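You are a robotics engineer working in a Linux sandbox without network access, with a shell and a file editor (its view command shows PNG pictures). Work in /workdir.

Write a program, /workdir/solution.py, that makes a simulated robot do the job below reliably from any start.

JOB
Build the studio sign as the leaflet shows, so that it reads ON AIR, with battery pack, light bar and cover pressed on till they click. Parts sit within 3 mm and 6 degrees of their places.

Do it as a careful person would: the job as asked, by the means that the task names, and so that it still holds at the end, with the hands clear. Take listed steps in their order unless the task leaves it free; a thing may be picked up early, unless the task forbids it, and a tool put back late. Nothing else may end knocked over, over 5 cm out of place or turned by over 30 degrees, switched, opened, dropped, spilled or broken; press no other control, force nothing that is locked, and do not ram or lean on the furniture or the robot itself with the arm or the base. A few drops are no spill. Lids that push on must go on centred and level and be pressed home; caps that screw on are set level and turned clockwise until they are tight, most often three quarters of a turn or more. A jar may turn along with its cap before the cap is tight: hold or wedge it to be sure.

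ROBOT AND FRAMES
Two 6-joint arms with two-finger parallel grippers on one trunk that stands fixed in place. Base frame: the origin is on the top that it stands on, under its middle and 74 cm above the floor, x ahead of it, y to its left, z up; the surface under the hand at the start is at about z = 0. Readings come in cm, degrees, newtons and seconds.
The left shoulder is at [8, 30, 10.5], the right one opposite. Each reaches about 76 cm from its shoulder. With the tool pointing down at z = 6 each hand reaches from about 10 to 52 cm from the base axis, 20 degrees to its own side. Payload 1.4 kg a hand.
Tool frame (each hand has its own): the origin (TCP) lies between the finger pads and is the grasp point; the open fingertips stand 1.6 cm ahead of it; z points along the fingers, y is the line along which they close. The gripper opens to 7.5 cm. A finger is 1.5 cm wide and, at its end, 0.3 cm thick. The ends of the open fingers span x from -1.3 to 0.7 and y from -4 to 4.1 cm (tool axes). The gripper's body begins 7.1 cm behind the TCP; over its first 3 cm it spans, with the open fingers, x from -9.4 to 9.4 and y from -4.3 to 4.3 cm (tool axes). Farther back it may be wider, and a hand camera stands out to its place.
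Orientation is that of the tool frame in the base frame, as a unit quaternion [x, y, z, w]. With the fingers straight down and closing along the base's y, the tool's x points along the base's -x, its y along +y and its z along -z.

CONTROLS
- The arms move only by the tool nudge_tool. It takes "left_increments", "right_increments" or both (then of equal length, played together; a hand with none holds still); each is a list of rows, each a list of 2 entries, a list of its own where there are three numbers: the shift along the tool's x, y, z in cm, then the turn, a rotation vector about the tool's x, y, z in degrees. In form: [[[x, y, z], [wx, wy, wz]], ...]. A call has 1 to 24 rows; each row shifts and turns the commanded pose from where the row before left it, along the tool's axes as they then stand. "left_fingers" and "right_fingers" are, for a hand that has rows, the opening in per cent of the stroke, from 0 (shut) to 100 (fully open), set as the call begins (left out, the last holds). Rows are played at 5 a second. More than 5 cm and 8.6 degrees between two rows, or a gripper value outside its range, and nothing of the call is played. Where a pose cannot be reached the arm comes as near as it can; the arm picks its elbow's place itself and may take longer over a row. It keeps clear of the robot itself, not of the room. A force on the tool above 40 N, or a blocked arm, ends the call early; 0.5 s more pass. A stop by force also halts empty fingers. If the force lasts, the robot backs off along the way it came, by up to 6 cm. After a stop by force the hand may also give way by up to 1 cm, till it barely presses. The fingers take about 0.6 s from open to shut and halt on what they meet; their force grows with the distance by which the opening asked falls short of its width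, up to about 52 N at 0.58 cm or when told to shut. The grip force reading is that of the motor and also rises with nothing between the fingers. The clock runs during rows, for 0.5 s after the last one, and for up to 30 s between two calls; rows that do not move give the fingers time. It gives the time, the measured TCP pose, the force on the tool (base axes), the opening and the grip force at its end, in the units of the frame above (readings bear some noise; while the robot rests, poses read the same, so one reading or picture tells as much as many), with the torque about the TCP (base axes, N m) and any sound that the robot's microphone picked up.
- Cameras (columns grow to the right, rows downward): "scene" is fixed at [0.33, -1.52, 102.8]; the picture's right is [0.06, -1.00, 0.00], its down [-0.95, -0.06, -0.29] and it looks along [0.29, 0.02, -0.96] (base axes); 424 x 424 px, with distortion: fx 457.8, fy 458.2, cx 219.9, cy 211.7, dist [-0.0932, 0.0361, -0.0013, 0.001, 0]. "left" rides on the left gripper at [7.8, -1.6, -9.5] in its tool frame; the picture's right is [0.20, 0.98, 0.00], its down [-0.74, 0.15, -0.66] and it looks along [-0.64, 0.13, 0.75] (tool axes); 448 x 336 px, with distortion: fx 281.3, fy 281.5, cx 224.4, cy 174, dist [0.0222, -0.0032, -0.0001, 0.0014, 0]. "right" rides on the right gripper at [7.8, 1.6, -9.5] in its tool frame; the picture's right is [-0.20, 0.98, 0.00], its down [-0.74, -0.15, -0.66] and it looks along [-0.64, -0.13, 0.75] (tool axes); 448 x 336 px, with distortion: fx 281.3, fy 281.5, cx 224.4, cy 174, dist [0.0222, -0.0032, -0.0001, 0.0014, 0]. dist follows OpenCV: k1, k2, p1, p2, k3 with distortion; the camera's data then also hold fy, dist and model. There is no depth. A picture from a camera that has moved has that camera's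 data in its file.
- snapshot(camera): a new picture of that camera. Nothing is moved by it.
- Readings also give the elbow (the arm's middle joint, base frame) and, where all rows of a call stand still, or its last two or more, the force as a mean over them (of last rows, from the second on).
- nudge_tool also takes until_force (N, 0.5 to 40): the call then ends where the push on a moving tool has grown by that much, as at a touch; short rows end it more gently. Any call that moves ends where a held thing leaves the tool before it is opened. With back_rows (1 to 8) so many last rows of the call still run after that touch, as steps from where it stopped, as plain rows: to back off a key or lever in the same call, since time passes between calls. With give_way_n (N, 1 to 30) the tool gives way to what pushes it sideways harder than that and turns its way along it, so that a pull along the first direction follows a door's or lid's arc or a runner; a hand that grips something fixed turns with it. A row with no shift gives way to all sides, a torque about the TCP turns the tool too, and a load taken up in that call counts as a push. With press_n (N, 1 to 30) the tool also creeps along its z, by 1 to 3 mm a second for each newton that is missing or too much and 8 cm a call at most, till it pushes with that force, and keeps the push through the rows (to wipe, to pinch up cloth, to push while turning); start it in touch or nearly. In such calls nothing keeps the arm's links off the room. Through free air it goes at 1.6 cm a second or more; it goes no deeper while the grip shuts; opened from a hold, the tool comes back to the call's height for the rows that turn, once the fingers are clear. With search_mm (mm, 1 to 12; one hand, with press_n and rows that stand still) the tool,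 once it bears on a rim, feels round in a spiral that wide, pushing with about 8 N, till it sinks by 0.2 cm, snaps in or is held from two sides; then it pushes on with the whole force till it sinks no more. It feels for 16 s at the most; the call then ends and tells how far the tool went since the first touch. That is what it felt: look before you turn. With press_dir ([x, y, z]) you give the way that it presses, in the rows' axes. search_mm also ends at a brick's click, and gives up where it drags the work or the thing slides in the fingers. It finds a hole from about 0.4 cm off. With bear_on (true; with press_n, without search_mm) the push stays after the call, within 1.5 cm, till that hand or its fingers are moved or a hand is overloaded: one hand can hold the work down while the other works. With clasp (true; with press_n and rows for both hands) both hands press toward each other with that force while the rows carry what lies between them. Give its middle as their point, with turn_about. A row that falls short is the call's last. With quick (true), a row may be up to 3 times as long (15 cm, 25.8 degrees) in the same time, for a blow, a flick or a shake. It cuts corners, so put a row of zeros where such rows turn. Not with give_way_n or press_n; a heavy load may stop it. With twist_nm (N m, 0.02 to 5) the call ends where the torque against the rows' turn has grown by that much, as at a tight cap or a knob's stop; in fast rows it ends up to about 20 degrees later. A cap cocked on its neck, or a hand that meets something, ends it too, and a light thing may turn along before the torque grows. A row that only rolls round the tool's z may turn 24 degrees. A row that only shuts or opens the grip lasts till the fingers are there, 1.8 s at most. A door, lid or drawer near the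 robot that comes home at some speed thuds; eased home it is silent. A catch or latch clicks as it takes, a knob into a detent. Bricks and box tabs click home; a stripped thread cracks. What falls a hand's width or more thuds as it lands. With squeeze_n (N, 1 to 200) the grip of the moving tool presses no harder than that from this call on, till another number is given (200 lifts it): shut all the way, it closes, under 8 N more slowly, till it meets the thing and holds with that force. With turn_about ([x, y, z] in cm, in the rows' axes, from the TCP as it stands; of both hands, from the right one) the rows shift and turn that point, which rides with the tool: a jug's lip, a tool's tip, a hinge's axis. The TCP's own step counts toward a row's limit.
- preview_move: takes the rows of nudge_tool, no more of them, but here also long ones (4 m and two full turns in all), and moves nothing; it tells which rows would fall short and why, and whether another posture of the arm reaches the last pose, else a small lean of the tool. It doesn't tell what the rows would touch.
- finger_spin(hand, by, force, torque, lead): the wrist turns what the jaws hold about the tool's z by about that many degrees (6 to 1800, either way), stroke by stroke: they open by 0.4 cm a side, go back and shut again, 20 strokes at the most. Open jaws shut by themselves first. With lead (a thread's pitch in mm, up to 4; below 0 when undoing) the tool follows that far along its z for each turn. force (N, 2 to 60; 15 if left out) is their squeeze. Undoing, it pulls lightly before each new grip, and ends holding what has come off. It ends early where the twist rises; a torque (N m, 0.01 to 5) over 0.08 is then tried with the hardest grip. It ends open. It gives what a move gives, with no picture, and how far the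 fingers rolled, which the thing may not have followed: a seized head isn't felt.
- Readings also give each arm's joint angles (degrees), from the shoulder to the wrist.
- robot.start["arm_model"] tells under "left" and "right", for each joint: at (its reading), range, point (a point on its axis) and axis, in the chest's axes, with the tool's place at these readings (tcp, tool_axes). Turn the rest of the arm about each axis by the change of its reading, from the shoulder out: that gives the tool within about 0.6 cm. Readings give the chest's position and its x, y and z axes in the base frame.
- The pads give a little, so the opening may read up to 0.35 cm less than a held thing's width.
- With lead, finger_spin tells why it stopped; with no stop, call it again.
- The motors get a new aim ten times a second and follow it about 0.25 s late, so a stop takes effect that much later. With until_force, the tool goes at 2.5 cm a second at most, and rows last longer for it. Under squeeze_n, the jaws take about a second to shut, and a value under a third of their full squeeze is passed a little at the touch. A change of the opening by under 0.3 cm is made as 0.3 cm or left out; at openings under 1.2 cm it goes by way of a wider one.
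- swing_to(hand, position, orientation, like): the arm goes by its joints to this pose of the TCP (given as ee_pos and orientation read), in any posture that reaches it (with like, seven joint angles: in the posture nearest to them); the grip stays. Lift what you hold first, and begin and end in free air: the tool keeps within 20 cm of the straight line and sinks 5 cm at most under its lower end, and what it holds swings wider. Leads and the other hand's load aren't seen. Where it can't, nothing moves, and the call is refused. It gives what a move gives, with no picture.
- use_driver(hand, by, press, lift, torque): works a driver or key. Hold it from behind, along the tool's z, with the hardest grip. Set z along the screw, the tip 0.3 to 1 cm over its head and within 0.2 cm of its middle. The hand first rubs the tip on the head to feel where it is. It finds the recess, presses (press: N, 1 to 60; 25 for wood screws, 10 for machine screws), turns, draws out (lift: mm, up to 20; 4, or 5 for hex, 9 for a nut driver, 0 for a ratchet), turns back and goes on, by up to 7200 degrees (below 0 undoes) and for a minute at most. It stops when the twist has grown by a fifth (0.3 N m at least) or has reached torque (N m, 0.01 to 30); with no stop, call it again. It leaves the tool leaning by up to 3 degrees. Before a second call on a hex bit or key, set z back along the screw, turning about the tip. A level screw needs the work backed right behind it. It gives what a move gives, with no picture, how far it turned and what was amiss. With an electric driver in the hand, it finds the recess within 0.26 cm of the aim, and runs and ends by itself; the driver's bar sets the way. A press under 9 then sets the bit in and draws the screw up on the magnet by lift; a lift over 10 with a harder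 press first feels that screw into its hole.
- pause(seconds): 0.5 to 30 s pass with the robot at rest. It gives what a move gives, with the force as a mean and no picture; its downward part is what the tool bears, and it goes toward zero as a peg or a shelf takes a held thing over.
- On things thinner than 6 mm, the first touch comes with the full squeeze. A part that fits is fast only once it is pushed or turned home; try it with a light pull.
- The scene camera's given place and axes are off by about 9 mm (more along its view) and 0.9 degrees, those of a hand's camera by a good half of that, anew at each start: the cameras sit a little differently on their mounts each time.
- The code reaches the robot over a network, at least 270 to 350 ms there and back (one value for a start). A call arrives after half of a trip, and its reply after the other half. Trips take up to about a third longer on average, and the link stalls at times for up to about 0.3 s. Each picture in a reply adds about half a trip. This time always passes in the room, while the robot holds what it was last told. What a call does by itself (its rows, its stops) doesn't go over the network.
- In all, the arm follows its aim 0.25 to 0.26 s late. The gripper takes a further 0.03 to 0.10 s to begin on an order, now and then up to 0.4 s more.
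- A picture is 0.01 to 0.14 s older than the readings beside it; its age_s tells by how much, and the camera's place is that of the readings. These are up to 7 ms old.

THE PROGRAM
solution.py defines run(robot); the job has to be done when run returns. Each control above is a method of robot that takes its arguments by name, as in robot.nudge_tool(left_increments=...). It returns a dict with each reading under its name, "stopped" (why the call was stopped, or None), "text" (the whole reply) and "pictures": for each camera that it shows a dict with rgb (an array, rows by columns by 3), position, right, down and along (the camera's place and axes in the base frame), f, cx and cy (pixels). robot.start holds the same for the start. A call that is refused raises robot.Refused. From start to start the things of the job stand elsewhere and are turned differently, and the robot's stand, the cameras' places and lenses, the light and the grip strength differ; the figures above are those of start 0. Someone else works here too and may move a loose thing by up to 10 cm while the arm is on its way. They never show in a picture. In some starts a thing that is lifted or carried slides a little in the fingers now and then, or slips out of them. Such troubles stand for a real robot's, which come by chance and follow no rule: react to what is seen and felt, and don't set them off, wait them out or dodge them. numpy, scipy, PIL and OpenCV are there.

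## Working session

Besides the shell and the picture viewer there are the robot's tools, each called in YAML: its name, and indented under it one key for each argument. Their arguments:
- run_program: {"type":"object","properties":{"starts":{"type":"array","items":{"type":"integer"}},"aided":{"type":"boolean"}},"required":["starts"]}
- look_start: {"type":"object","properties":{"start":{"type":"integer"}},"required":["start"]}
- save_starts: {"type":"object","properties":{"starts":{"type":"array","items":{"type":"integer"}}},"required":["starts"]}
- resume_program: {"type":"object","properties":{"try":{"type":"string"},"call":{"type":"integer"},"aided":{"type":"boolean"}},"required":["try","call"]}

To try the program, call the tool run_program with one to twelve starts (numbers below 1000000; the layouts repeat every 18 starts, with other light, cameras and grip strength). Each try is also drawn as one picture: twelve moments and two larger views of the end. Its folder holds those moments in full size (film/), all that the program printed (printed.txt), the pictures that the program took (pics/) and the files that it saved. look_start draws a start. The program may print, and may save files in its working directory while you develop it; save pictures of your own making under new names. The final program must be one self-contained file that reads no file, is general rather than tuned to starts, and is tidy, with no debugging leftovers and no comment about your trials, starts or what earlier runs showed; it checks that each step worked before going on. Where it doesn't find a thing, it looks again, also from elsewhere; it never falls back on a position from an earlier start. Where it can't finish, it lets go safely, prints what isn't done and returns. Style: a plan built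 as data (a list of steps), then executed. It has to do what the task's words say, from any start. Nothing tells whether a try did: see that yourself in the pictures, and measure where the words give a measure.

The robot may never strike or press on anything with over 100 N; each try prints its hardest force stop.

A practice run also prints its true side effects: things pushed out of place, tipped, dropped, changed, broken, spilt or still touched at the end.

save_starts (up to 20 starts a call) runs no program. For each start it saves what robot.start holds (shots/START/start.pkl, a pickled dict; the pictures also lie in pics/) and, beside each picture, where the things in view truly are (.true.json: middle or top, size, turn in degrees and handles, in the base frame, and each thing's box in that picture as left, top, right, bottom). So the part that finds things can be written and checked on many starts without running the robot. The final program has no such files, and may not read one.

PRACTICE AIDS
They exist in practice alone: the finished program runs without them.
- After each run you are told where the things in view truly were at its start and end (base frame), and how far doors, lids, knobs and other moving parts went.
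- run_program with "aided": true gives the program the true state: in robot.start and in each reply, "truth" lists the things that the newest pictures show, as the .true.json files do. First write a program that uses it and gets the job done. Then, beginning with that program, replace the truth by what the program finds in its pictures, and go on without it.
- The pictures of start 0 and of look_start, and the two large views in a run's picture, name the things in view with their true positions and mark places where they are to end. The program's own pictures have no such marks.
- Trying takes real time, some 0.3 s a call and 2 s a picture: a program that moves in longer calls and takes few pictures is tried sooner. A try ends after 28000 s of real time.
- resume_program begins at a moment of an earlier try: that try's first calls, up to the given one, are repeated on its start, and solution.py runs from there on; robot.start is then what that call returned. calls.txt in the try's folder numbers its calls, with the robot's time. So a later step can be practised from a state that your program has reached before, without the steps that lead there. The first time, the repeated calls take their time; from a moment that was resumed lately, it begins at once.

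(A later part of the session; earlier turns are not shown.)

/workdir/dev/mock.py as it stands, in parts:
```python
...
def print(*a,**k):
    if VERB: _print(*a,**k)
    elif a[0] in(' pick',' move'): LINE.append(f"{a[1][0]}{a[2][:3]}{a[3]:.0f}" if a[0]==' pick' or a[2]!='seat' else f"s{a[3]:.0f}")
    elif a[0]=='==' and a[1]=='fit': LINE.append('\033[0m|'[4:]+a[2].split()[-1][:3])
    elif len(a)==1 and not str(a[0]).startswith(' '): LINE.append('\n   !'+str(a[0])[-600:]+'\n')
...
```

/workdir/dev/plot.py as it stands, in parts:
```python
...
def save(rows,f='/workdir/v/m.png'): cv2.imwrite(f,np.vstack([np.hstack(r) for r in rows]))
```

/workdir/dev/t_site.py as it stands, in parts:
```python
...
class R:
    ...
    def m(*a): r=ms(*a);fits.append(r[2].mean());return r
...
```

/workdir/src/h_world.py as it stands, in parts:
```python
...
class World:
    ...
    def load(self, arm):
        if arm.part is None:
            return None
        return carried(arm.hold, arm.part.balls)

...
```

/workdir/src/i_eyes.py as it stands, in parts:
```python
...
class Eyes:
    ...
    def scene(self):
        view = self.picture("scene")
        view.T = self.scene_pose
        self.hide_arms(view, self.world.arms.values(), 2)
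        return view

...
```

```bash
cd /workdir; cat src/n_job.py src/h_world.py
```

```text
# ---------------------------------------------------------------- the job

LETTERS = ["letter " + name for name in "ONRIA"]
LEAFLET_ORDER = ["battery pack", "light bar", *LETTERS, "red panel", "cover"]
PLAN = ([("wake", side + " arm") for side in SIDE] + [("survey", "work board")]
        + [("calibrate", side + " arm") for side in SIDE]
        + [("find", name) for name in LEAFLET_ORDER] + [("fit", name) for name in LEAFLET_ORDER]
        + [("park", side + " arm") for side in SIDE])
TRIES = {"wake": 5, "survey": 5, "calibrate": 4, "find": 2, "fit": 12, "park": 4}
RAISED = [np.array([0.0, 12, 70, 84, 90, 0]), np.array([0.0, -20, 96, 80, 90, 0])]
BEARINGS = ((-60, 34, 0), (10, 28, 8), (-25, 30, -4), (40, 30, 4), (-90, 28, 8))


class Job:
    """The steps of the plan. Each raises Trouble unless it has seen to it that it is done, and may be run again."""

    def __init__(self, robot):
        self.world = World(robot, [battery_pack(), light_bar(), *map(letter, LETTER_Y), red_panel(), sign_cover()])
        self.eyes, self.planner = Eyes(robot, self.world), Planner(self.world)
        self.finder = Finder(self.world, self.eyes)
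        self.hands = Hands(self.world, self.eyes, self.finder, self.planner)
        self.fitter = Fitter(self.world, self.hands)
        self.things = {**self.world.parts, **{side + " arm": arm for side, arm in self.world.arms.items()}}

    def wake(self, arm):
        """Raises the arm out of the picture and finds how its camera sits."""
        if np.abs(arm.q - PARKED).max() > 20:
            self.world.go_along(arm, [arm.q, *RAISED, PARKED])
        if self.eyes.calibrate_mount(arm) < 0.55:
            self.world.go_along(arm, [arm.q, arm.q + (3, 0, 0, -4, 0, 0)])
            raise Trouble(f"the {arm.side} camera does not show the fingers clearly")

    def survey(self, _):
        """Finds the board and the leaflet. The panel and the cover will first be looked for in their holders."""
        self.finder.find_leaflet(self.eyes.find_site())
        self.world.parts["red panel"].pose = PANEL_CLIPS @ pose(rot(X, -3), (0, -0.22, 0))
        self.world.parts["cover"].pose = COVER_RESTS

    def calibrate(self, arm):
        """Looks at the plinth from several sides until the arm's true place is known."""
        side, good = SIDE[arm.side], 0
        for bearing, distance, aside in BEARINGS:
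            along = rot(Z, bearing * side) @ rot(Y, 55) @ X
            points = lattice((-11, -2), (-10, 10), [PLINTH_TOP]) + side * aside * Y
            if self.eyes.go_to_see([arm], points, distance, lambda sight: 8 * (1 - sight @ along)):
                good += self.eyes.look(arm).fit > 0.55
            if good == 2:
                return
        raise Trouble(f"the {arm.side} camera does not show the board clearly")

    def find(self, part):
        self.finder.locate(part)

    def fit(self, part):
        """Brings the part to its place. A click shows that it is home; parts without a catch are looked at."""
        if part.seated:
            return
        if not self.world.holder(part):
            if self.world.failures:
                part.doubt = None
            self.finder.review()
            self.finder.locate(part)
        if not part.is_home():
            self.fitter.seat(*self.hands.bring(part))
            if part.seated:
                return
            self.finder.confirm(part)
            if not part.is_home():
                raise Trouble(f"the {part.name} is not in its place")
        if part.clicks:
            self.fitter.poke(part)
        part.pose, part.seated = part.seats[0], True

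    def park(self, arm):
        self.world.travel(arm, PARKED)

    def give_up(self):
        """Puts down what a hand still holds and takes the hands clear."""
        for arm in self.world.arms.values():
                if arm.part is not None:
                    self.hands.put_aside(arm)
                self.park(arm)


def run(robot):
    job = Job(robot)
    for number, (action, name) in enumerate(PLAN):
        for failures in range(TRIES[action]):
            job.world.think_again(failures)
            try:
                print('==', action, name, clock(job))  #DBG
                getattr(job, action)(job.things.get(name))
                break
            except Exception as trouble:
                print(f"{action} {name}: {trouble}")
                if not isinstance(trouble, Trouble): print(traceback.format_exc())  #DBG
        else:
            if action != "find":
                job.give_up()
                print("Not done: " + ", ".join(" ".join(step) for step in PLAN[number:]))
                return
    print("The sign is built.")


# ---------------------------------------------------------------- the work space and travel through it

BOARD = box((-BOARD_HALF[0], -BOARD_HALF[1], -1), (*BOARD_HALF, BOARD_TOP))
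PLINTH = box((PLINTH_X - PLINTH_HALF[0], -PLINTH_HALF[1], 0), (PLINTH_X + PLINTH_HALF[0], PLINTH_HALF[1], PLINTH_TOP))
PANEL_CLIPS, COVER_RESTS = shift(0, -18.3, BOARD_TOP), shift(0, -29.5, 1.4)
HOLDERS = ([box((-0.76, -0.99, 0), (0.76, 0.99, POST_TOP), shift(PANEL_X, s * 11.81, 0)) for s in (-1, 1)]
           + [box((-0.34, -0.34, 0), (0.34, 0.34, PIN_TOP), shift(PANEL_X, s * PIN_Y, 0)) for s in (-1, 1)]
           + [box((-1.21, -2.31, BOARD_TOP), (1.21, 2.31, SOCKET_TOP), shift(x, y, 0)) for x, y in SOCKETS]
           + [box((x - 0.9, -1.3, 0), (x + 0.9, 1.3, 2), PANEL_CLIPS) for x in (-7.5, 7.5)]
           + [box((x - 0.6, -3.1, -0.8), (x + 0.6, 3.1, 0), COVER_RESTS) for x in (-9, 9)])
LEAFLET, LEAFLET_HALF = pose(rot(Y, 27), (16, 0, 0)), 21
NEIGHBOURS = [box((36, -150, 0), (50, 150, 100)), box((7.3, 37.2, 0), (17.8, 120, 6.5)), box((7.3, 46.5, 0), (18, 120, 8)),
              box((14, 52, 0), (40, 120, 28)), box((17.5, 36.8, 0), (20.2, 120, 3.2)), box((-16, -62, 0), (14, -38, 15))]
FEET = [box((-5.5, -5.5, 0), (5.5, 5.5, 1)), box((-4, -4, 0), (4, 4, 6))] + [
    box((2, y - 10.5, 0), (10, y + 10.5, 1)) for y in (-FOOT_Y, FOOT_Y)]
MAST = box((-2.5, -2.5, 0), (2.5, 2.5, 120))
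PARKED = np.array([-80.0, -18, 96, 78, 90, 0])
ABOVE_LOOSE_THINGS = 8.0


class World:
    """The arms, the parts and all that stands in the way, in the frame of the site."""

    def __init__(self, robot, parts):
        self.calibration = Calibration(np.eye(4))
        self.arms = {side: Arm(robot, side, self.calibration) for side in SIDE}
        self.parts = {part.name: part for part in parts}
        self.surroundings = []
        self.failures, self.fancy, self.chance = 0, np.zeros(3), np.random.default_rng(0)

    def think_again(self, failures):
        """After a failure other directions come into favour, so that the same thing is not simply tried again."""
        self.failures = min(failures, 3)
        self.fancy = self.failures * unit(self.chance.normal(size=3))

    def disfavour(self, directions):
        return np.linalg.norm(self.fancy) - directions @ self.fancy

    def other(self, arm):
        return self.arms["left" if arm.side == "right" else "right"]

    def free_arms(self):
        return [arm for arm in self.arms.values() if arm.part is None]

    def on_bench(self, point):
        """Tells whether a point lies on the stretch of the table between the robot and the wall."""
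        return apply(inv(self.calibration.base()), point)[0] > 0 and point[0] < 32 and abs(point[1]) < 58

    def holder(self, part):
        return next((arm for arm in self.arms.values() if arm.part is part), None)

    def standing(self, skip=()):
        """The parts whose places are known and that no hand holds."""
        return [part for part in self.parts.values() if part.pose is not None and not self.holder(part) and part not in skip]

    def obstacles(self, skip=()):
        base = self.calibration.base()
        return ([BOARD, PLINTH] + HOLDERS + self.surroundings + [(base @ T, half) for T, half in FEET + [MAST]]
                + [(part.pose @ T, half) for part in self.standing(skip) for T, half in part.boxes])

    def rooted(self, arm):
        """What an arm leaves in the way even when it is parked, with the berth that the robot gives it."""
        return grown(arm.boxes(PARKED)[7:10], 1.2)

    def berth(self):
        """How much farther than from all else a hand must stay from the other arm's wrist, or the robot stops itself."""
        return 2.2 + 0.5 * self.failures

    def balls(self, arm, postures, opening, load=None):
        """Centres and radii of the balls that fill the hand, its load (balls in the tool frame) and the arm."""
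        T, chain = self.calibration.forward(arm.side, postures)
        hand = gripper_balls(arm.mount, opening)
        hand = hand if load is None else np.vstack([hand, load])
        links, radii = link_balls(chain)
        centres = hand[:, :3] @ T[:, :3, :3].transpose(0, 2, 1) + T[:, None, :3, 3]
        return np.concatenate([centres, links], 1), np.append(hand[:, 3], radii), T

    def own_clearance(self, arm, centres, radii):
        """The gap between a hand and its own arm's foot and upper arm."""
        hand, upper = centres[:, :-11], centres[:, -11:-8]
        foot = apply(self.calibration.base(), [(FOOT_X, SIDE[arm.side] * FOOT_Y, z) for z in (3, 9)])
        own = np.concatenate([upper, np.broadcast_to(foot, (len(centres), 2, 3))], 1)
        return (np.linalg.norm(hand[:, :, None] - own[:, None], axis=3) - radii[:-11, None] - 6).min((1, 2))

    def room(self, arm, postures, opening, obstacles, load=None):
        centres, radii, _ = self.balls(arm, postures, opening, load)
        return np.minimum(clearance(centres, radii, obstacles, 6), self.own_clearance(arm, centres, radii))

    def margin(self, arm, q):
        spread = self.calibration.uncertainty(arm.side, q, self.calibration.forward(arm.side, q)[0][:3, 3])
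        return 1.3 + 1.3 * math.sqrt(np.linalg.eigvalsh(spread[:3, :3])[-1])

    def load(self, arm):
        if arm.part is None:
            return None
        return carried(arm.hold, arm.part.balls)

    def route(self, arm, goal):
        """A path that keeps its distance and, but for its ends, stays above the loose things; None if there is none."""
        other = self.other(arm)
        rival, load = other.boxes(), self.load(arm)
        if self.room(arm, goal[None], arm.opening, self.obstacles() + rival[7:], load)[0] < -0.3:
            return None
        obstacles = self.obstacles() + rival + grown(rival[-1:], self.berth())
        if other.part is not None:
            obstacles += [(other.pose() @ other.hold @ T, half) for T, half in other.part.boxes]
        margin = self.margin(arm, goal)

        def measure(postures):
            centres, radii, T = self.balls(arm, postures, arm.opening, load)
            room = np.min([clearance(centres, radii, obstacles, margin + 0.1), self.own_clearance(arm, centres, radii),
                           clearance(centres[:, -1:], radii[-1:] + self.berth(), rival, margin + 0.1, -math.inf)], 0)
            return room, (centres[..., 2] - radii).min(1), T[:, :3, 3]

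        ends = np.array([arm.q, goal])
        end_room, end_low, end_place = measure(ends)

        def is_free(postures):
            room, low, place = measure(postures)
            away = np.linalg.norm((postures[:, None] - ends) * JOINT_LEVER, axis=2)
            aside = np.linalg.norm((place[:, None] - end_place)[..., :2], axis=2)
            return ((leeway(postures) >= min(2, leeway(ends).min() - 1))
                    & (room >= np.minimum(margin, (end_room - 0.15 + 0.15 * away).min(1)))
                    & (low >= np.minimum(ABOVE_LOOSE_THINGS, (end_low - 1.5 + 0.7 * aside).min(1))))

        return find_path(arm.q, goal, is_free)

    def way(self, arm, goal, make_way=2):
        """A path to a posture, or None. The arms make way for each other if they must, so many times at most."""
        if leeway(goal) < -2:
            return None
        other = self.other(arm)
        may_move = make_way and np.abs(other.q - PARKED).max() > 5
        centres, radii, _ = self.balls(arm, goal[None], arm.opening, self.load(arm))
        crowded = may_move and clearance(centres, radii, other.boxes(), table=-math.inf)[0] < 4
        path = None if crowded else self.route(arm, goal)
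        if path is None and may_move:
            self.travel(other, PARKED, make_way - 1)
            path = self.route(arm, goal)
        return path

    def go_along(self, arm, path):
        if not arm.sweep(path, 3.4 if arm.part is None else 2.6):
            raise Trouble(f"the {arm.side} arm was stopped on its way: {arm.hitch}")

    def travel(self, arm, goal, make_way=2):
        path = self.way(arm, goal, make_way)
        if path is None:
            raise Trouble(f"no free way for the {arm.side} arm")
        self.go_along(arm, path)

    def park(self):
        for arm in self.arms.values():
            if np.abs(arm.q - PARKED).max() > 5:
                self.travel(arm, PARKED)
```

```bash
cd /workdir; cat src/i_eyes.py
```

```text
# ---------------------------------------------------------------- looking

def corners(obstacle):
    T, half = obstacle
    return apply(T, lattice(*[(-h, h) for h in half]))


def ramp(values, no, yes):
    return np.clip(2 * (values - no) / (yes - no) - 1, -1, 1)


def tints(rgb):
    """Warmth, greenness and lightness, on a log scale."""
    r, g, b = np.moveaxis(np.log(rgb + 4), -1, 0)
    return np.stack([r - b, g - (r + b) / 2, (r + g + b) / 3], -1)


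def find_board(view):
    """The pose, in the frame of the view, of the board: in any light the coolest large thing. None if it is not seen."""
    xs, ys = np.arange(-5, 80, 0.5), np.arange(-85, 85, 0.5)
    pixels = view.project(lattice(xs, ys, [BOARD_TOP])).reshape(len(xs), len(ys), 2)
    (warm, green, _), shown = np.moveaxis(view.lookup(tints(view.rgb), pixels), -1, 0), view.lookup(view.free, pixels)
    blue = np.minimum(ramp(warm - np.percentile(warm[shown], 6), 0.36, 0.16), ramp(green, -0.2, -0.1))
    top_view = (blue * shown).astype(np.float32)
    best = (1500, None)
    for turn in range(-20, 21, 2):
        local = lattice(np.arange(-22, 22.1, 0.5), np.arange(-42, 42.1, 0.5), [0]) @ rot(Z, turn)
        beyond = (np.abs(local[:, :2]) - BOARD_HALF).max(1)
        plinth = (np.abs(local[:, :2] - (PLINTH_X, 0)) < PLINTH_HALF).all(1)
        template = np.where(plinth, -1, np.where(beyond < 0, 1, -1.0 * (beyond < 3))).reshape(89, 169)
        match = cv2.matchTemplate(top_view, template.astype(np.float32), cv2.TM_CCORR)
        i, j = np.unravel_index(match.argmax(), match.shape)
        if match[i, j] > best[0]:
            best = (match[i, j], pose(rot(Z, turn), (xs[i] + 22, ys[j] + 42, 0)))
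    return best[1]


def tool_orientations():
    return np.array([rot(Z, turn) @ rot(Y, pitch) @ rot(X, roll) @ DOWN
                     for turn in range(0, 360, 15) for pitch in range(-42, 43, 12) for roll in range(-40, 41, 20)])


ORIENTATIONS = tool_orientations()
SURPRISE = np.diag([0.2, 0.2, 0.2, 0.25, 0.25, 0.25]) ** 2


class Eyes:
    """Takes pictures, ties them to the site and finds places to look from."""

    def __init__(self, robot, world):
        self.robot, self.world = robot, world
        self.scene_pose = None

    def picture(self, camera):
        return View(self.robot.snapshot(camera=camera)["pictures"][camera], camera)

    def occluders(self, skip=()):
        return [(SITE, np.eye(4))] + [(part.shape, part.pose) for part in self.world.standing(skip)] + [
            (arm.part.shape, arm.pose() @ arm.hold) for arm in self.world.arms.values()
            if arm.part is not None and arm.part not in skip]

    def hide_arms(self, view, arms, grow):
        for arm in arms:
            boxes = arm.boxes()
            hulls = [apply(arm.pose(), hull) for hull in finger_hulls(arm.opening)]
            view.free = view.free & ~cover(view, hulls + [corners(b) for b in boxes[:4] + boxes[7:]], grow)

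    def match_site(self, view, pivot, covariance):
        others = self.occluders()[1:]
        return match_edges(lambda motion: edge_samples([view], SITE, np.eye(4), [(shape, motion @ T) for shape, T in others],
                                                       motion), pivot, covariance)

    def find_site(self):
        """Finds the board in the scene picture, and from it where the robot stands."""
        view = self.picture("scene")
        self.hide_arms(view, self.world.arms.values(), 4)
        board = find_board(view)
        if board is None:
            raise Trouble("the work board is not to be seen")
        given = view.T
        view.T = inv(board) @ given
        motion, _, fit = self.match_site(view, np.zeros(3), np.diag([1, 1, 0.7, 0.7, 0.7, 1.5]) ** 2)
        view.T = inv(motion) @ view.T
        if fit.mean() < 0.3:
            raise Trouble("the work board is not clearly seen")
        self.scene_pose = view.T
        turn = rot(Z, rotvec(given[:3, :3] @ view.T[:3, :3].T)[2])
        self.world.calibration.stand = inv(pose(turn, (given[:3, 3] - turn @ view.T[:3, 3]) * (1, 1, 0)))
        return view

    def scene(self):
        view = self.picture("scene")
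        view.T = self.scene_pose
        self.hide_arms(view, self.world.arms.values(), 2)
        return view

    def calibrate_mount(self, arm):
        shots = []
        for opening in (4.5, 2.0, STROKE):
            arm.fingers(opening)
            shots.append((self.picture(arm.side), arm.opening))
        arm.mount, fit = fit_mount(arm.side, shots)
        return fit

    def look(self, arm):
        """A picture of the arm's camera, placed by the edges of the site, which also calibrates the arm."""
        view = self.picture(arm.side)
        arm.note(inverse(arm.side, view.T @ inv(nominal_mount(arm.side))))
        view.arm = arm
        view.T = arm.pose() @ arm.mount
        view.free = view.frame & ~gripper_mask(view, arm.mount, arm.opening)
        self.hide_arms(view, [self.world.other(arm)], 2)
        self.register(view)
        return view

    def register(self, view):
        """Learns from the site's edges in a view where its arm really is. A poor match calls for a wider search."""
        arm, calibration = view.arm, self.world.calibration
        pivot, doubt = arm.pose()[:3, 3], calibration.uncertainty(arm.side, arm.q, arm.pose()[:3, 3])
        spread = doubt + SURPRISE
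        motion, samples, fit = self.match_site(view, pivot, spread)
        view.fit = 0
        if len(fit) > 250 and fit.mean() < 0.6:
            wider = self.match_site(view, pivot, spread + 25 * SURPRISE)
            if wider[2].mean() > max(0.62, fit.mean() + 0.1):
                motion, samples, fit = wider
                spread = spread + 25 * SURPRISE
                calibration.forget(arm.side)
        if len(fit) < 20 or fit.mean() < (0.45 if np.trace(doubt[:3, :3]) < 1 else 0.62):
            return
        _, points, tangents = samples[0]
        axis = np.abs(tangents).argmax(1)
        sound = np.array([fit[axis == k].sum() > 3 + 0.33 * (axis == k).sum() for k in range(3)])[axis]
        if sound.sum() >= max(15, len(sound) / 2):
            _, H, g, _ = fit_motion([(view, points[sound], tangents[sound])], pivot, spread, (2, 2), motion)
            calibration.learn(arm.side, arm.q, pivot, H, -g)
            view.T, view.fit = arm.pose() @ arm.mount, fit.mean()

    def fit_part(self, part, place, views, covariance):
        """The pose near place that best suits the views, and how well it does (0 to 1).

        A row of lamps looks much the same when it is a whole lamp further on, so the nearest such pose is taken.
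        """
        others = self.occluders([part])
        motion, _, fit = match_edges(lambda motion: edge_samples(views, part.shape, place, others, motion),
                                     apply(place, part.middle), covariance)
        lamps_off = 0 if part.lamps is None else round((inv(place) @ motion @ place)[0, 3] / LAMP_PITCH)
        return motion @ place @ shift(-lamps_off * LAMP_PITCH, 0, 0), fit.mean()

    def measure_held(self, arm, views, slack):
        """Where the part sits in the hand, and how well that suits the views; slack is how far (cm) it may have slid."""
        tool, hold = arm.pose(), arm.grasp.between_pads(arm.hold)
        lever = apply(hold, arm.part.middle) - (0, 0, 0.5)
        spread = np.diag([slack, 0.04, slack, 0.5, 1 + 8 * slack, 0.5]) ** 2
        J = np.kron(np.eye(2), tool[:3, :3]) @ np.block([[np.eye(3), np.radians(np.cross(np.eye(3), lever)).T],
                                                         [np.zeros((3, 3)), np.eye(3)]])
        place, fit = self.fit_part(arm.part, tool @ hold, views, J @ spread @ J.T)
        return inv(tool) @ place, fit

    def in_sight(self, eye, points, skip=(), screens=()):
        """The share of the points that nothing known hides from the eye."""
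        hidden = screened(list(screens) + self.world.surroundings, points, eye)
        for shape, T in self.occluders(skip):
            hidden |= shape.hides(T, points, eye)
        return 1 - hidden.mean()

    def vantages(self, arms, points, distance, dislike, skip=(), keep_clear=()):
        """Arms and postures that show the points, the best first; dislike rates lines of sight (unit vectors, n by 3)."""
        target, found = np.mean(points, 0), []
        for arm in arms:
            obstacles = self.world.obstacles() + self.world.rooted(self.world.other(arm)) + grown(keep_clear, self.world.berth())
            costs, postures = [], []
            for scale, column, row in lattice((0.75, 1, 1.25, 1.6, 2.1), (-0.2, 0, 0.2), (-0.18, -0.38)):
                sight = ORIENTATIONS @ arm.mount[:3, :3] @ unit((column, row, 1))
                T = np.tile(np.eye(4), (len(sight), 1, 1))
                T[:, :3, :3] = ORIENTATIONS
                T[:, :3, 3] = target - scale * distance * sight - ORIENTATIONS @ arm.mount[:3, 3]
                q = arm.joints(T)
                usable = (leeway(q) > 3) & (T[:, 2, 3] > ABOVE_LOOSE_THINGS + 1.6)
                local = ((points - T[:, None, :3, 3]) @ ORIENTATIONS - arm.mount[:3, 3]) @ arm.mount[:3, :3]
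                u, v = local[..., 0] / local[..., 2], local[..., 1] / local[..., 2]
                framed = (np.abs(u) < 0.72) & (v > -0.56) & ((v < -0.06) | (np.abs(u) < 0.15) & (v < 0.3))
                cost = (dislike(sight) + 2.5 * abs(math.log(scale)) + 2 * abs(column) + 4 * (1 - framed.mean(1))
                        + np.linalg.norm((q - arm.q) * JOINT_LEVER, axis=1) / 80 + self.world.disfavour(sight) / 2
                        + np.maximum(0, q[:, 0] - 50) * np.maximum(0, -q[:, 1]) / 250)
                costs.append(cost[usable])
                postures.append(q[usable])
            costs, postures = np.concatenate(costs), np.vstack(postures)
            mine = []
            for batch in np.array_split(np.argsort(costs), 1 + len(costs) // 200):
                if not len(batch) or len(mine) >= 12 and costs[batch[0]] > sorted(c for c, _, _ in mine)[4] or len(mine) > 80:
                    break
                centres, radii, T = self.world.balls(arm, postures[batch], STROKE)
                room = self.world.room(arm, postures[batch], STROKE, obstacles)
                for k in np.flatnonzero(((centres[..., 2] - radii).min(1) > ABOVE_LOOSE_THINGS)
                                        & (room > self.world.margin(arm, postures[batch[0]]) + 0.3)):
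                    q = postures[batch[k]]
                    if all(np.abs(q - other).max() > 10 for _, _, other in mine):
                        seen = self.in_sight(apply(T[k], arm.mount[:3, 3]), points, skip, keep_clear)
                        mine.append((costs[batch[k]] + 6 * (1 - seen), arm, q))
            found += mine
        return [(arm, q) for _, arm, q in sorted(found, key=lambda option: option[0])]

    def go_to_see(self, arms, points, distance, dislike, skip=(), keep_clear=()):
        """Takes one of the arms, which must be empty, to where it sees the points well; None if none can get there."""
        tried = []
        for arm, q in self.vantages(arms, points, distance, dislike, skip, keep_clear):
            if len(tried) < 4 and all(other is not arm or np.abs(q - before).max() > 20 for other, before in tried):
                tried.append((arm, q))
                path = self.world.way(arm, q, 0 if keep_clear else 2)
                if path:
                    self.world.go_along(arm, path)
                    if arm.opening < STROKE - 0.4:
                        arm.fingers(STROKE)
                    return arm
        return None
```

```bash
cd /workdir; python3 -c "
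from PIL import Image
ims=[Image.open(p).convert('RGB') for p in ['runs/040_start213/pics/000_scene.png','runs/040_start213/pics/019_scene.png','runs/040_start243/pics/000_scene.png']]
import glob
ims.append(Image.open(sorted(glob.glob('runs/040_start243/pics/*scene.png'))[1]).convert('RGB'))
W=Image.new('RGB',(1272,1272))
for i,im in enumerate(ims): W.paste(im.resize((636,636)),((i%2)*636,(i//2)*636))
W.save('v/m.png')
"; cat runs/040_start213/pics/000_scene.json runs/040_start243/pics/000_scene.json; cat dev/t_site.py
```

```text
{"position": [-42.57, 67.5, 96.99], "right": [-0.6962, -0.7179, 0.0], "down": [-0.4656, 0.4515, -0.7611], "along": [0.5464, -0.5299, -0.6486], "f": 525.6, "cx": 219.9, "cy": 211.7, "fy": 525.9, "dist": [-0.0932, 0.0361, -0.0013, 0.001, 0], "model": "radial", "age_s": 0.073}{"position": [-40.83, 65.34, 100.44], "right": [-0.665, -0.7468, 0.0], "down": [-0.5081, 0.4525, -0.7329], "along": [0.5473, -0.4874, -0.6804], "f": 525.6, "cx": 219.9, "cy": 211.7, "fy": 525.9, "dist": [-0.0932, 0.0361, -0.0013, 0.001, 0], "model": "radial", "age_s": 0.046}exec(open('/workdir/dev/common.py').read())
import json
def print_(*a): print(*a)
class R:
    def __init__(s,n): s.start=pickle.load(open(f'/workdir/shots/{n}/start.pkl','rb'))
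    def snapshot(s,camera): return s.start
NAMES={'battery pack':'battery pack','light bar':'light bar',**{'letter '+c:c.lower()+'-shaped letter' for c in 'ONRIA'},'red panel':'red panel','cover':'sign cover'}
for s in map(int,sys.argv[1:]):
    T={t['name']:t for t in json.load(open(f'/workdir/shots/{s}/pics/000_scene.true.json'))['things']}
    b=np.array(T['blue work board']['centre'])*(1,1,0)
    job=Job(R(s));fits=[]
    ms=job.eyes.match_site
    def m(*a): r=ms(*a);fits.append(r[2].mean());return r
    job.eyes.match_site=m
    try: v=job.eyes.find_site()
    except Trouble as e: print(s,e,fits);continue
    B=inv(job.world.calibration.stand)
    job.finder.find_leaflet(v);L=job.world.surroundings[-1]
    out=f"{s} fit {fits[-1]:.2f} off {(B[:2,3]-b[:2]).round(1)} {rotvec(B[:3,:3])[2]:.1f} blue {job.finder.blues['scene'][0].round(2)} leaf {L[0][1,3]-(T['studio sign leaflet']['centre'][1]-b[1]) if 'studio sign leaflet' in T else 99:.1f} {L[1][1]:.0f}"
    for names in (['battery pack'],['light bar'],LETTERS):
        parts=[job.world.parts[n] for n in names];sp=job.finder.patches(v,parts);used=set();tot=got=0
        for n in names:
            if NAMES[n] in T:
                c=np.array(T[NAMES[n]]['centre'])-b
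                if not v.sees(c[None])[0]: continue
                d=[np.linalg.norm((p-c)[:2]) for p in sp];tot+=1
                if d and min(d)<4: got+=1;used|={i for i,x in enumerate(d) if x<4}
        out+=f" | {got}/{tot}+{len(sp)-len(used)}"
    print(out,flush=True)
```

View /workdir/v/m.png

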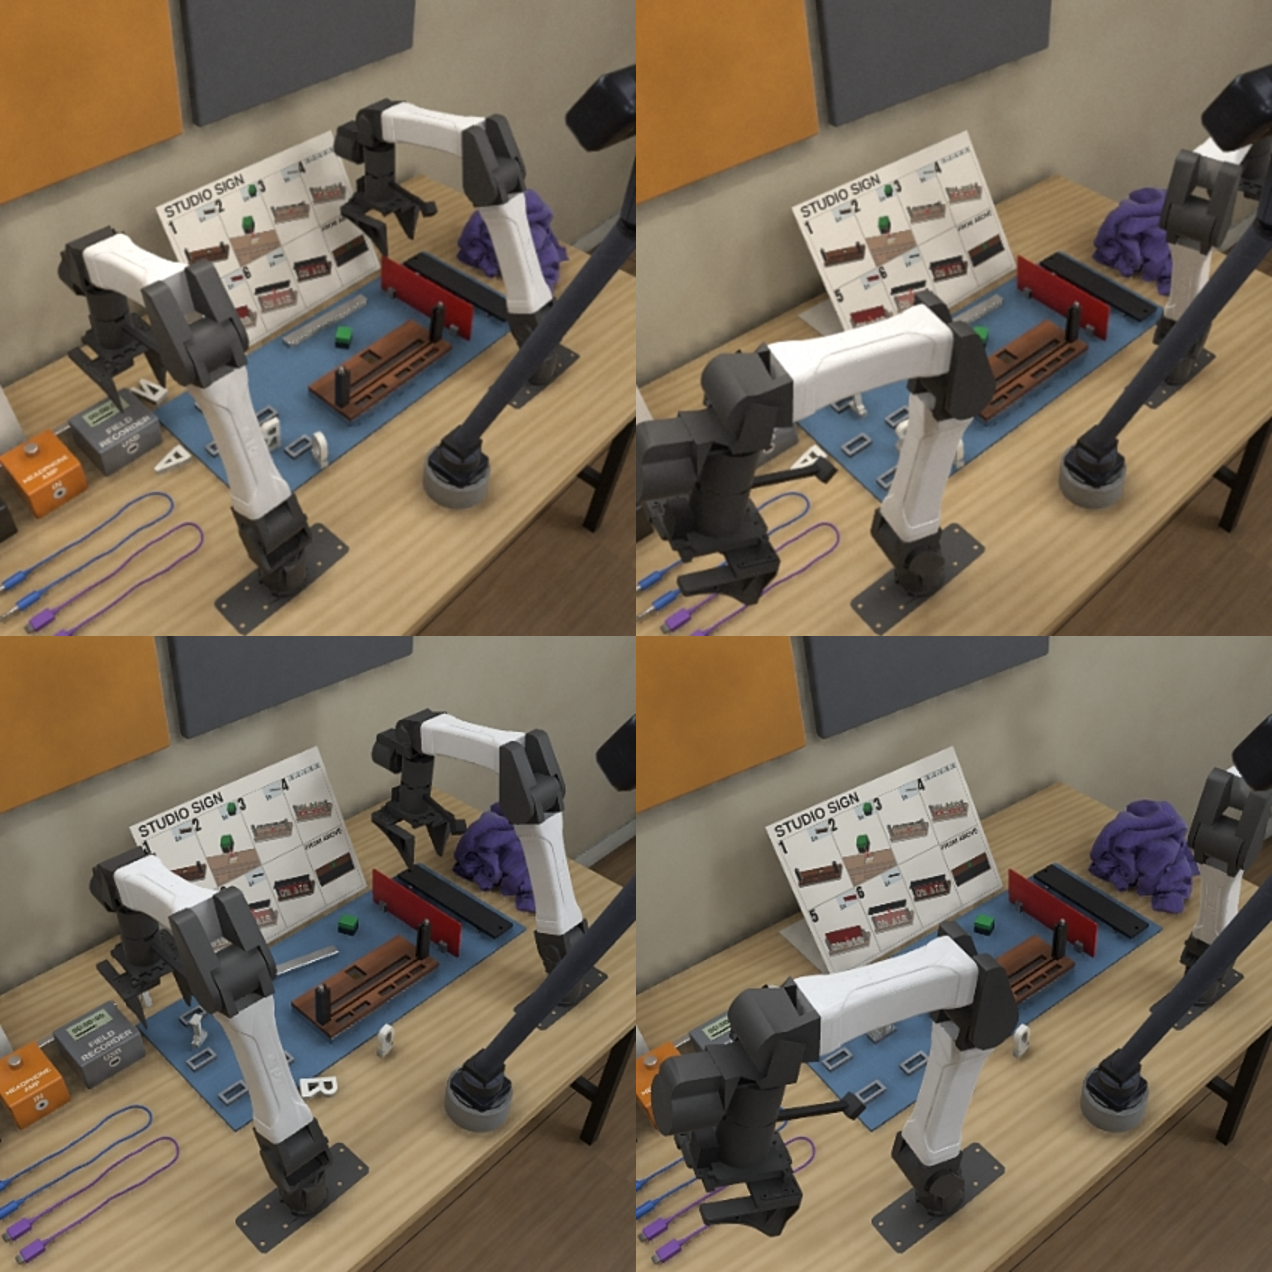

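```bash
cd /workdir; grep -n "PARKED\|\.park()" src/*.py; python3 - <<'E'
import json,glob
for p in sorted(glob.glob('shots/*/pics/000_scene.json'))+sorted(glob.glob('runs/0[34]*/pics/000_scene.json')):
    d=json.load(open(p))
    if abs(d['position'][0])+abs(d['position'][1])>25: print(p.split('/')[1],d['position'],d['along'],d['f'])
print(len(glob.glob('shots/*')))
E
```

```text
src/h_world.py:19:PARKED = np.array([-80.0, -18, 96, 78, 90, 0])
src/h_world.py:65:        return grown(arm.boxes(PARKED)[7:10], 1.2)
src/h_world.py:135:        may_move = make_way and np.abs(other.q - PARKED).max() > 5
src/h_world.py:140:            self.travel(other, PARKED, make_way - 1)
src/h_world.py:156:            if np.abs(arm.q - PARKED).max() > 5:
src/h_world.py:157:                self.travel(arm, PARKED)
src/k_find.py:279:        self.world.park()
src/n_job.py:29:        if np.abs(arm.q - PARKED).max() > 20:
src/n_job.py:30:            self.world.go_along(arm, [arm.q, *RAISED, PARKED])
src/n_job.py:77:        self.world.travel(arm, PARKED)
11 [-21.12, -19.91, 145.71] [0.363, 0.0419, -0.9308] 525.6
12 [6.43, 21.58, 111.0] [0.1022, -0.035, -0.9942] 355.5
13 [-23.31, -81.76, 152.87] [0.2904, 0.4864, -0.8241] 525.6
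14 [-14.28, -22.18, 137.45] [0.2968, 0.1832, -0.9372] 525.6
17 [-10.21, 22.0, 104.47] [0.2933, -0.1821, -0.9385] 391.5
204 [-13.01, -44.73, 144.54] [0.3336, 0.1808, -0.9252] 525.6
205 [-6.29, 24.63, 135.72] [0.2641, -0.1614, -0.9509] 525.6
209 [-15.73, -21.25, 147.25] [0.3224, 0.0471, -0.9454] 525.6
210 [-8.06, 21.65, 143.91] [0.1972, -0.0418, -0.9795] 525.6
213 [-42.57, 67.5, 96.99] [0.5464, -0.5299, -0.6486] 525.6
215 [-10.52, 19.93, 105.04] [0.2957, -0.1578, -0.9422] 383.7
222 [-0.46, -31.63, 113.65] [0.3196, 0.1299, -0.9386] 442.2
224 [-22.04, -50.63, 142.52] [0.3333, 0.2726, -0.9025] 472.9
227 [3.65, -26.37, 115.12] [0.2432, 0.0762, -0.967] 423.1
229 [-35.12, -57.64, 48.9] [0.6723, 0.6251, -0.3965] 341.0
230 [-29.46, -84.56, 153.8] [0.3139, 0.4649, -0.8279] 525.6
231 [-11.43, -19.74, 137.64] [0.2704, 0.1576, -0.9498] 525.6
240 [-5.54, -43.35, 109.34] [0.2811, 0.2967, -0.9127] 361.9
242 [-24.85, -11.81, 147.11] [0.3017, 0.0008, -0.9534] 525.6
243 [-40.83, 65.34, 100.44] [0.5473, -0.4874, -0.6804] 525.6
245 [-26.83, -16.95, 143.83] [0.403, 0.0272, -0.9148] 525.6
249 [-19.09, -9.95, 136.06] [0.3375, 0.0661, -0.939] 525.6
251 [-18.75, -7.77, 142.87] [0.2665, 0.0189, -0.9637] 525.6
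258 [5.4, -23.07, 115.92] [0.2436, 0.061, -0.968] 420.1
6 [5.99, -27.61, 115.46] [0.2487, 0.094, -0.964] 432.4
8 [2.93, -43.14, 113.22] [0.1516, 0.2906, -0.9448] 366.9
031_start114 [-10.68, -44.38, 145.22] [0.3169, 0.1788, -0.9315] 525.6
031_start116 [-17.18, -47.91, 144.73] [0.298, 0.2546, -0.92] 472.8
031_start119 [-25.79, -15.72, 144.25] [0.3946, 0.0206, -0.9186] 525.6
031_start123 [-21.96, -12.33, 134.87] [0.3605, 0.0878, -0.9286] 525.6
040_start112 [-9.94, 41.42, 89.25] [0.3638, -0.5219, -0.7716] 525.6
040_start213 [-42.57, 67.5, 96.99] [0.5464, -0.5299, -0.6486] 525.6
040_start229 [-35.12, -57.64, 48.9] [0.6723, 0.6251, -0.3965] 341.0
040_start230 [-29.46, -84.56, 153.8] [0.3139, 0.4649, -0.8279] 525.6
040_start243 [-40.83, 65.34, 100.44] [0.5473, -0.4874, -0.6804] 525.6
78
```

```bash
cd /workdir; cat src/k_find.py
```

```text
# ---------------------------------------------------------------- finding the parts

LEVEL = np.diag([0.35, 0.35, 0.08, 0.6, 0.6, 6]) ** 2
PROPPED = np.diag([0.5, 0.5, 0.5, 4, 4, 4]) ** 2
IN_SLOT = np.diag([0.06, 0.06, 0.4, 1.5, 1.5, 1]) ** 2
VIEW_ERROR = np.diag([0.12, 0.12, 0.12, 0.5, 0.5, 0.5]) ** 2
PATCH_MERIT, CLEAR_LEAD, CLEAR_EDGES, SIDES_TO_TRY = 0.09, 2.5, 0.45, 4
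OVERVIEWS = lattice((-22, -4, 12), (-30, -10, 10, 28, 44), [1])


def ground(points):
    """The height of the table, the board or the plinth under points."""
    on_plinth = (np.abs(points[..., :2] - (PLINTH_X, 0)) < PLINTH_HALF).all(-1)
    return np.where(on_plinth, PLINTH_TOP, BOARD_TOP * (np.abs(points[..., :2]) < BOARD_HALF).all(-1))


def skin(view, part, T, spot):
    """The nearest point of the part's body in each small patch of the picture round a spot, and its paint.

    The metal bar mirrors what is round it, so only its upper face counts.
    """
    points, paint, eye = apply(T, part.body), part.paint, view.T[:3, 3]
    if part.lamps is not None:
        above = part.body + part.grain * T[2, :3]
        upper = ((above < part.shape.low) | (above > part.shape.high)).any(1)
        points, paint = points[upper], paint[upper]
    order = np.linalg.norm(points - eye, axis=1).argsort()
    patches = np.floor(view.project(points[order]) * np.linalg.norm(spot - eye) / (1.5 * part.grain * view.f))
    nearest = order[np.unique(patches @ (1, 1e5), return_index=True)[1]]
    return points[nearest], paint[nearest]


def painted(view, points, paint):
    """How much the picture looks like the paint at each of the points."""
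    return view.lookup(view.likeness, view.project(points), paint)


def glow(view, part, T, others):
    """Whether the face that should carry the part's lamps shows them (1), does not (-1) or cannot be seen (0)."""
    if part.lamps is None or T[:3, 2] @ unit(view.T[:3, 3] - T[:3, 3]) < 0.4:
        return 0
    face = apply(T, part.lamps)
    face = face[view.sees(face) & ~np.any([shape.hides(place, face, view.T[:3, 3]) for shape, place in others], 0)]
    if len(face) < 250:
        return 0
    share = (painted(view, face, YELLOW) > 0).mean()
    return min(ramp(share, 0.01, 0.06), ramp(share, 0.6, 0.4))


def lamps_right(view, part, T, others):
    """The pose, turned upside down if that is how the lamps show."""
    return max((T, T @ part.upside_down), key=lambda place: glow(view, part, place, others))


class Guess:
    """A pose that a part may be in, near a spot, and how well it suits the last view that it was held against."""

    def __init__(self, part, T, spot=None):
        self.part, self.T = part, T
        self.spot = apply(T, part.middle) if spot is None else spot
        self.doubt, self.merit, self.edges, self.colour, self.shown = PROPPED, 0, 0, 0, 0

    def fitted(self, view, others, doubt, thorough=False):
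        """A new guess, moved onto the edges in the view as far as the doubt allows."""
        part, pivot, T = self.part, apply(self.T, self.part.middle), lamps_right(view, self.part, self.T, others)
        if view.arm:
            doubt = doubt + view.arm.calibration.uncertainty(view.arm.side, view.arm.q, pivot)

        def sampler(motion):
            return edge_samples([view], part.shape, T, others, motion)

        if thorough:
            motion = match_edges(sampler, pivot, doubt)[0]
        else:
            reaches = [r for r in (8, 6, 4, 4) if r < 0.5 * view.f / np.linalg.norm(pivot - view.T[:3, 3])]
            motion = fit_motion(sampler(np.eye(4)), pivot, doubt, reaches + [3, 3])[0]
        motion, H, _, fit = fit_motion(sampler(motion), pivot, doubt, (2, 2), motion)
        step, prior = untwist(motion, pivot), np.linalg.inv(doubt)
        guess = Guess(part, motion @ T, self.spot).rated(view, others)
        guess.doubt = np.linalg.inv(prior + H / 8) + VIEW_ERROR
        guess.edges = fit.sum() / max(len(fit), 20)
        guess.merit += 0.5 * part.grain * (fit - 0.4).sum() - 0.08 * step @ prior @ step
        return guess

    def rated(self, view, others):
        """Rates the guess by the colours alone."""
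        part, eye = self.part, view.T[:3, 3]
        points, paint = skin(view, part, self.T, self.spot)
        shown = view.sees(points) & ~np.any([shape.hides(T, points, eye) for shape, T in others], 0)
        colours, self.shown = painted(view, points, paint) * shown, shown.mean()
        lit = glow(view, part, self.T, others)
        self.colour = 1 if lit > 0.8 else colours.sum() / max(np.count_nonzero(colours), 15)
        self.merit = PATCH_MERIT * colours.sum() + 2 * lit
        return self

    def faces(self, view):
        """How squarely the view shows the side that tells how the part is turned."""
        return abs(self.T[:3, :3] @ self.part.face @ unit(apply(self.T, self.part.middle) - view.T[:3, 3]))

    def sound(self):
        return self.edges > 0.35 and self.colour > 0.25 and self.edges + self.colour / 3 > 0.66


def rough_guesses(view, part, spot, reach, each):
    """For each way of resting, so many different poses near a spot whose paint suits the picture best."""
    steps = 1.5 * part.grain * np.arange(-(reach // (1.5 * part.grain)), reach // (1.5 * part.grain) + 1)
    places = lattice(spot[0] + steps, spot[1] + steps, [0])
    places[:, 2] = ground(places)
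    middle, found = places[len(places) // 2], []
    for rest in part.rests:
        guesses = []
        for turn in range(0, 180 if len(part.symmetries) > 1 and abs(rest[2, 2]) > 0.9 else 360, 4 if part.long else 10):
            T = pose(rot(Z, turn)) @ rest
            points, paint = skin(view, part, shift(middle) @ T, spot)
            scores = painted(view, points - middle + places[:, None], paint).sum(1)
            guesses.append(Guess(part, shift(places[scores.argmax()]) @ T, spot))
            guesses[-1].merit = PATCH_MERIT * scores.max()
        found += best_of(guesses, each)
    return found


def best_of(guesses, count):
    """The best guesses that are not alike."""
    kept = []
    for guess in sorted(guesses, key=lambda guess: -guess.merit):
        if len(kept) < count and all(guess.part is not other.part or guess.part.apart(guess.T, other.T) > 1.2 for other in kept):
            kept.append(guess)
    return kept


class Finder:
    """Finds loose parts by their colour and tells them apart by their shape."""

    def __init__(self, world, eyes):
        self.world, self.eyes = world, eyes
        self.blues = {"scene": [], "left": [], "right": []}

    def study(self, view, sought):
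        """Rates every pixel for each paint, from -1 to 1, but no higher than 0 where something else is known to be."""
        on_board = cover(view, [corners(BOARD)[1::2] * (0.97, 0.99, 1)], 0) & ~cover(view, [corners(PLINTH)], 3)
        tint = tints(view.rgb)
        samples = tint[on_board & view.free]
        if len(samples) > 2000:
            self.blues[view.camera].append(np.median(samples[samples[:, 0] < np.percentile(samples[:, 0], 15) + 0.2], 0))
        board = np.median(self.blues[view.camera] or sum(self.blues.values(), []), 0)
        warm, green, light = np.moveaxis(tint - board, -1, 0)
        grey = np.minimum.reduce([ramp(warm, 0.18, 0.36), ramp(warm - 0.25 * on_board, 0.8, 0.66), ramp(abs(green), 0.16, 0.08)])
        likeness = np.stack([np.minimum(grey, ramp(light, -0.8, -0.4)), ramp(green, 0.15, 0.35),
                             np.maximum(np.minimum(grey, ramp(light, 0.2, -0.2)), ramp(light, -0.5, -0.9)),
                             ramp(green, -0.2, -0.45), np.minimum(ramp(green, 0.04, 0.14), ramp(warm, 0.4, 0.6))], -1)
        feet = [(self.world.calibration.base() @ T, half) for T, half in FEET]
        known = cover(view, [corners(b) for b in self.world.surroundings + feet]
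                      + [[(*xy, PLINTH_TOP) for xy in slot] for slot in SLOTS], 1)
        known |= cover(view, [corners(b) for b in HOLDERS], 1) & (light < 0.5)
        for colour in range(YELLOW):
            alike = [apply(part.pose, part.shape.corners) for part in self.world.standing(sought) if colour in part.paint]
            likeness[(known | cover(view, alike, 1)) & (likeness[..., colour] > 0), colour] = 0
        view.likeness, view.bright = (likeness * view.free[..., None]).astype(np.float32), light > 0.3
        return view

    def find_leaflet(self, view):
        """Finds the leaflet on its easel behind the board; if it does not show, its whole row is kept out of."""
        self.world.surroundings = list(NEIGHBOURS)
        self.study(view, [])
        across = np.arange(-LEAFLET_HALF - 3, LEAFLET_HALF + 3.1, 0.25)
        strip = apply(LEAFLET, lattice([0], across, (0.6, 1.2, 1.8, 2.4)))
        weights = np.repeat(np.where(np.abs(across) < LEAFLET_HALF, 1, -1), 4)
        places = np.arange(-15, 15, 0.25)
        scores = painted(view, strip + places[:, None, None] * Y, WHITE) @ weights / len(weights)
        y, half = (places[scores.argmax()], LEAFLET_HALF + 0.4) if scores.max() > 0.4 else (0, LEAFLET_HALF + 9)
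        self.world.surroundings.append(box((-0.3, y - half, 0), (15, y + half, 30), LEAFLET))

    def patches(self, view, parts):
        """The middles of the patches of the parts' colour that nothing known accounts for, the largest first."""
        part, size = parts[0], 4 if view.arm else 2
        mask = (self.study(view, parts).likeness[..., part.colour] > 0) & (view.bright | (part.colour != WHITE))
        labels, count = ndimage.label(ndimage.binary_opening(mask, np.ones((size, size))), np.ones((3, 3)))
        height = np.mean([apply(rest, part.middle)[2] for rest in part.rests]) + BOARD_TOP
        found = []
        for label in range(1, count + 1):
            points = view.at_height(np.argwhere(labels == label)[:, ::-1], height)
            spot, length = points.mean(0), np.linalg.norm(np.ptp(points, axis=0))
            area = len(points) * (np.linalg.norm(spot - view.T[:3, 3]) / view.f) ** 2
            if (area > 4 and length > 7 if part.long else area > 0.8 and length < 16) and self.world.on_bench(spot):
                found.append((area, spot))
        return [spot for _, spot in sorted(found, key=lambda patch: -patch[0])]

    def identify(self, view, sought, hint):
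        """The best guesses for what a close view shows where the hint is."""
        others, parts = self.eyes.occluders(sought), self.kin(hint.part)
        rough = [guess for part in parts for guess in rough_guesses(view, part, hint.spot, 2.5, 4)]
        seats = [Guess(part, part.seats[0] @ turn, hint.spot) for part in parts for turn in (np.eye(4), HALF_TURN)
                 if np.linalg.norm(apply(part.seats[0], part.middle) - hint.spot) < 4]
        level = best_of([guess.fitted(view, others, LEVEL) for guess in rough + [hint]]
                        + [guess.fitted(view, others, IN_SLOT) for guess in seats], 8)
        propped = [guess.fitted(view, others, PROPPED, rank < 3) for rank, guess in enumerate([hint] + level)]
        for guess in propped:
            guess.merit -= 1
        return best_of(level + propped, 2)

    def close_view(self, hint, parts, sights=()):
        """A view of the telling side of what the hint suggests, along another line than the sights; None if out of reach."""
        part, T = hint.part, hint.T

        def dislike(sight):
            return (12 * (np.abs(sight @ T[:3, :3] @ part.face) - 0.77) ** 2 + 4 * (sight @ T[:3, 0]) ** 2
                    + sum(4 * np.exp(-((sight - old) ** 2).sum(1) / 0.25) for old in sights))

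        arm = self.eyes.go_to_see(self.world.free_arms(), apply(T, part.shape.corners), 26 if part.long else 16, dislike, parts)
        return arm and self.study(self.eyes.look(arm), parts)

    def inspect(self, part, T, parts):
        """Looks at what seems to be the part, or another of the parts, from more sides if need be, and notes what it is."""
        hint, sights, best, credit = Guess(part, T), [], None, 0
        for _ in range(SIDES_TO_TRY):
            view = self.close_view(hint, parts, sights)
            if view is None:
                break
            sights.append(unit(hint.spot - view.T[:3, 3]))
            first, *rest = self.identify(view, parts, hint)
            print('   inspect', view.arm.side, '%.2f' % view.fit, hint.spot, *[describe(g) for g in (first, *rest)], 'f%.2f' % first.faces(view))  #DBG
            clear = min(1, first.edges / CLEAR_EDGES, (first.merit - max([guess.merit for guess in rest], default=0)) / CLEAR_LEAD)
            if first.faces(view) < 0.45 or view.sees(apply(first.T, first.part.shape.corners)).sum() < 7:
                clear /= 4
            if first.sound() and first.shown > 0.4 and clear > credit:
                best, credit = first, clear
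            if credit == 1 or first.colour < 0:
                break
            if first.colour > 0.3:
                hint = Guess(first.part, first.T)
        if best and (best.part.doubt is None or credit >= best.part.credit):
            for other in self.kin(part):
                if other.pose is not None and np.linalg.norm(apply(other.pose, other.middle) - apply(best.T, best.part.middle)) < 1.2:
                    other.lose(other.pose)
            best.part.pose, best.part.doubt, best.part.credit = best.T, best.doubt, credit
            print('  found', best.part.name, 'credit %.2f' % credit, off_truth(best.part, best.T))  #DBG

    def sight(self, part, view):
        """Corrects the pose of a known part by a close view."""
        guess = Guess(part, part.pose).fitted(self.study(view, [part]), self.eyes.occluders([part]), part.doubt + LEVEL / 2, True)
        print('   sight', '%.2f' % view.fit, describe(guess), untwist(guess.T @ inv(part.pose), guess.spot), off_truth(part, guess.T))  #DBG
        if guess.edges < 0.4 or guess.colour < (0.2 if guess.faces(view) > 0.3 else -1) or gap(guess.T, part.pose)[1] > 25:
            part.doubt = None
            raise Trouble(f"the {part.name} is not as it was")
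        part.pose, part.doubt = guess.T, guess.doubt
        return part.pose

    def confirm(self, part):
        """Looks whether a part that has been let go stands in its slot, the right way round."""
        seat, others = part.seats[0], self.eyes.occluders([part])
        part.doubt = None
        view = self.close_view(Guess(part, seat), [part])
        if view:
            guess, *rest = best_of([Guess(part, seat @ turn).fitted(view, others, IN_SLOT, True) for turn in (np.eye(4), HALF_TURN)], 2)
            print('  confirm', view.arm.side, '%.2f' % view.fit, *[describe(g) for g in (guess, *rest)], untwist(guess.T @ inv(seat), seat[:3, 3]), 'apart %.2f' % part.apart(guess.T, seat), off_truth(part, seat))  #DBG
            if guess.sound():
                part.pose, part.doubt = guess.T, guess.doubt
        if not part.is_home():
            part.doubt = None
            self.locate(part)

    def review(self):
        """Looks from above whether the loose parts are still where they were, and finds again those that are not."""
        loose = [part for part in self.world.standing() if not part.seated]
        view = self.study(self.eyes.scene(), loose)
        for part in loose:
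            guess = Guess(part, part.pose).rated(view, self.eyes.occluders([part]))
            if guess.shown > 0.4 and guess.colour < -0.6 and (guess.faces(view) > 0.3 or not part.tall):
                print('  gone', describe(guess), off_truth(part, part.pose))  #DBG
                part.doubt = None
        for part in loose:
            self.locate(part)

    def outlooks(self, near):
        """Views to search, with ever more effort: from above as things are, with the arms aside, then from the hands."""
        yield self.eyes.scene()
        self.world.park()
        yield self.eyes.scene()
        for place in sorted(OVERVIEWS, key=lambda place: np.linalg.norm(place - near)):
            arm = self.eyes.go_to_see(self.world.free_arms(), place + lattice((-6, 6), (-9, 9), [0]), 32,
                                      lambda sight: 6 * (1 + sight[:, 2]))
            if arm:
                yield self.eyes.look(arm)
                yield self.eyes.scene()

    def kin(self, part):
        """The loose parts that look like this one from afar."""
        return [other for other in self.world.parts.values()
                if (other.colour, other.long) == (part.colour, part.long) and not (other.seated or self.world.holder(other))]

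    def missing(self, part):
        return [other for other in self.kin(part) if not other.is_known()]

    def search(self, view, part, tried):
        """Inspects all in a view that looks like the part; no spot is tried more than twice."""
        done = []
        while self.missing(part):
            parts = self.missing(part)
            spots = [spot for spot in self.patches(view, parts)
                     if sum(np.linalg.norm((spot - old)[:2]) < 1.5 for old in tried + done) < 2]
            if not spots:
                return
            done.append(spots[0])
            tried.append(spots[0])
            rough = [guess for some in parts for guess in rough_guesses(view, some, spots[0], 5 if part.long else 2, 1)]
            hint = best_of(rough, 1)[0]
            if hint.merit > 1.5:
                self.inspect(hint.part, hint.T, parts)

    def locate(self, part):
        """Makes sure that the part's pose is known from a close look. Letters that turn up on the way are noted too.

        A doubtful find is taken only when some more searching has brought nothing better.
        """
        if part.doubt is None and part.pose is not None:
            self.inspect(part, part.pose, [part])
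        if part.is_known():
            return
        if part.doubt is None:
            part.lose(part.last_pose if part.pose is None else part.pose)
        tried = []
        for count, view in enumerate(self.outlooks(np.zeros(3) if part.last_pose is None else part.last_pose[:3, 3])):
            self.search(view, part, tried)
            if count == 1 and part.doubt is None and part.last_pose is not None:
                self.inspect(part, part.last_pose, self.missing(part))
            if part.is_known() or part.doubt is not None and count > 6 * self.world.failures:
                break
        if part.doubt is None:
            raise Trouble(f"the {part.name} is nowhere to be seen")
        part.credit = 1
```

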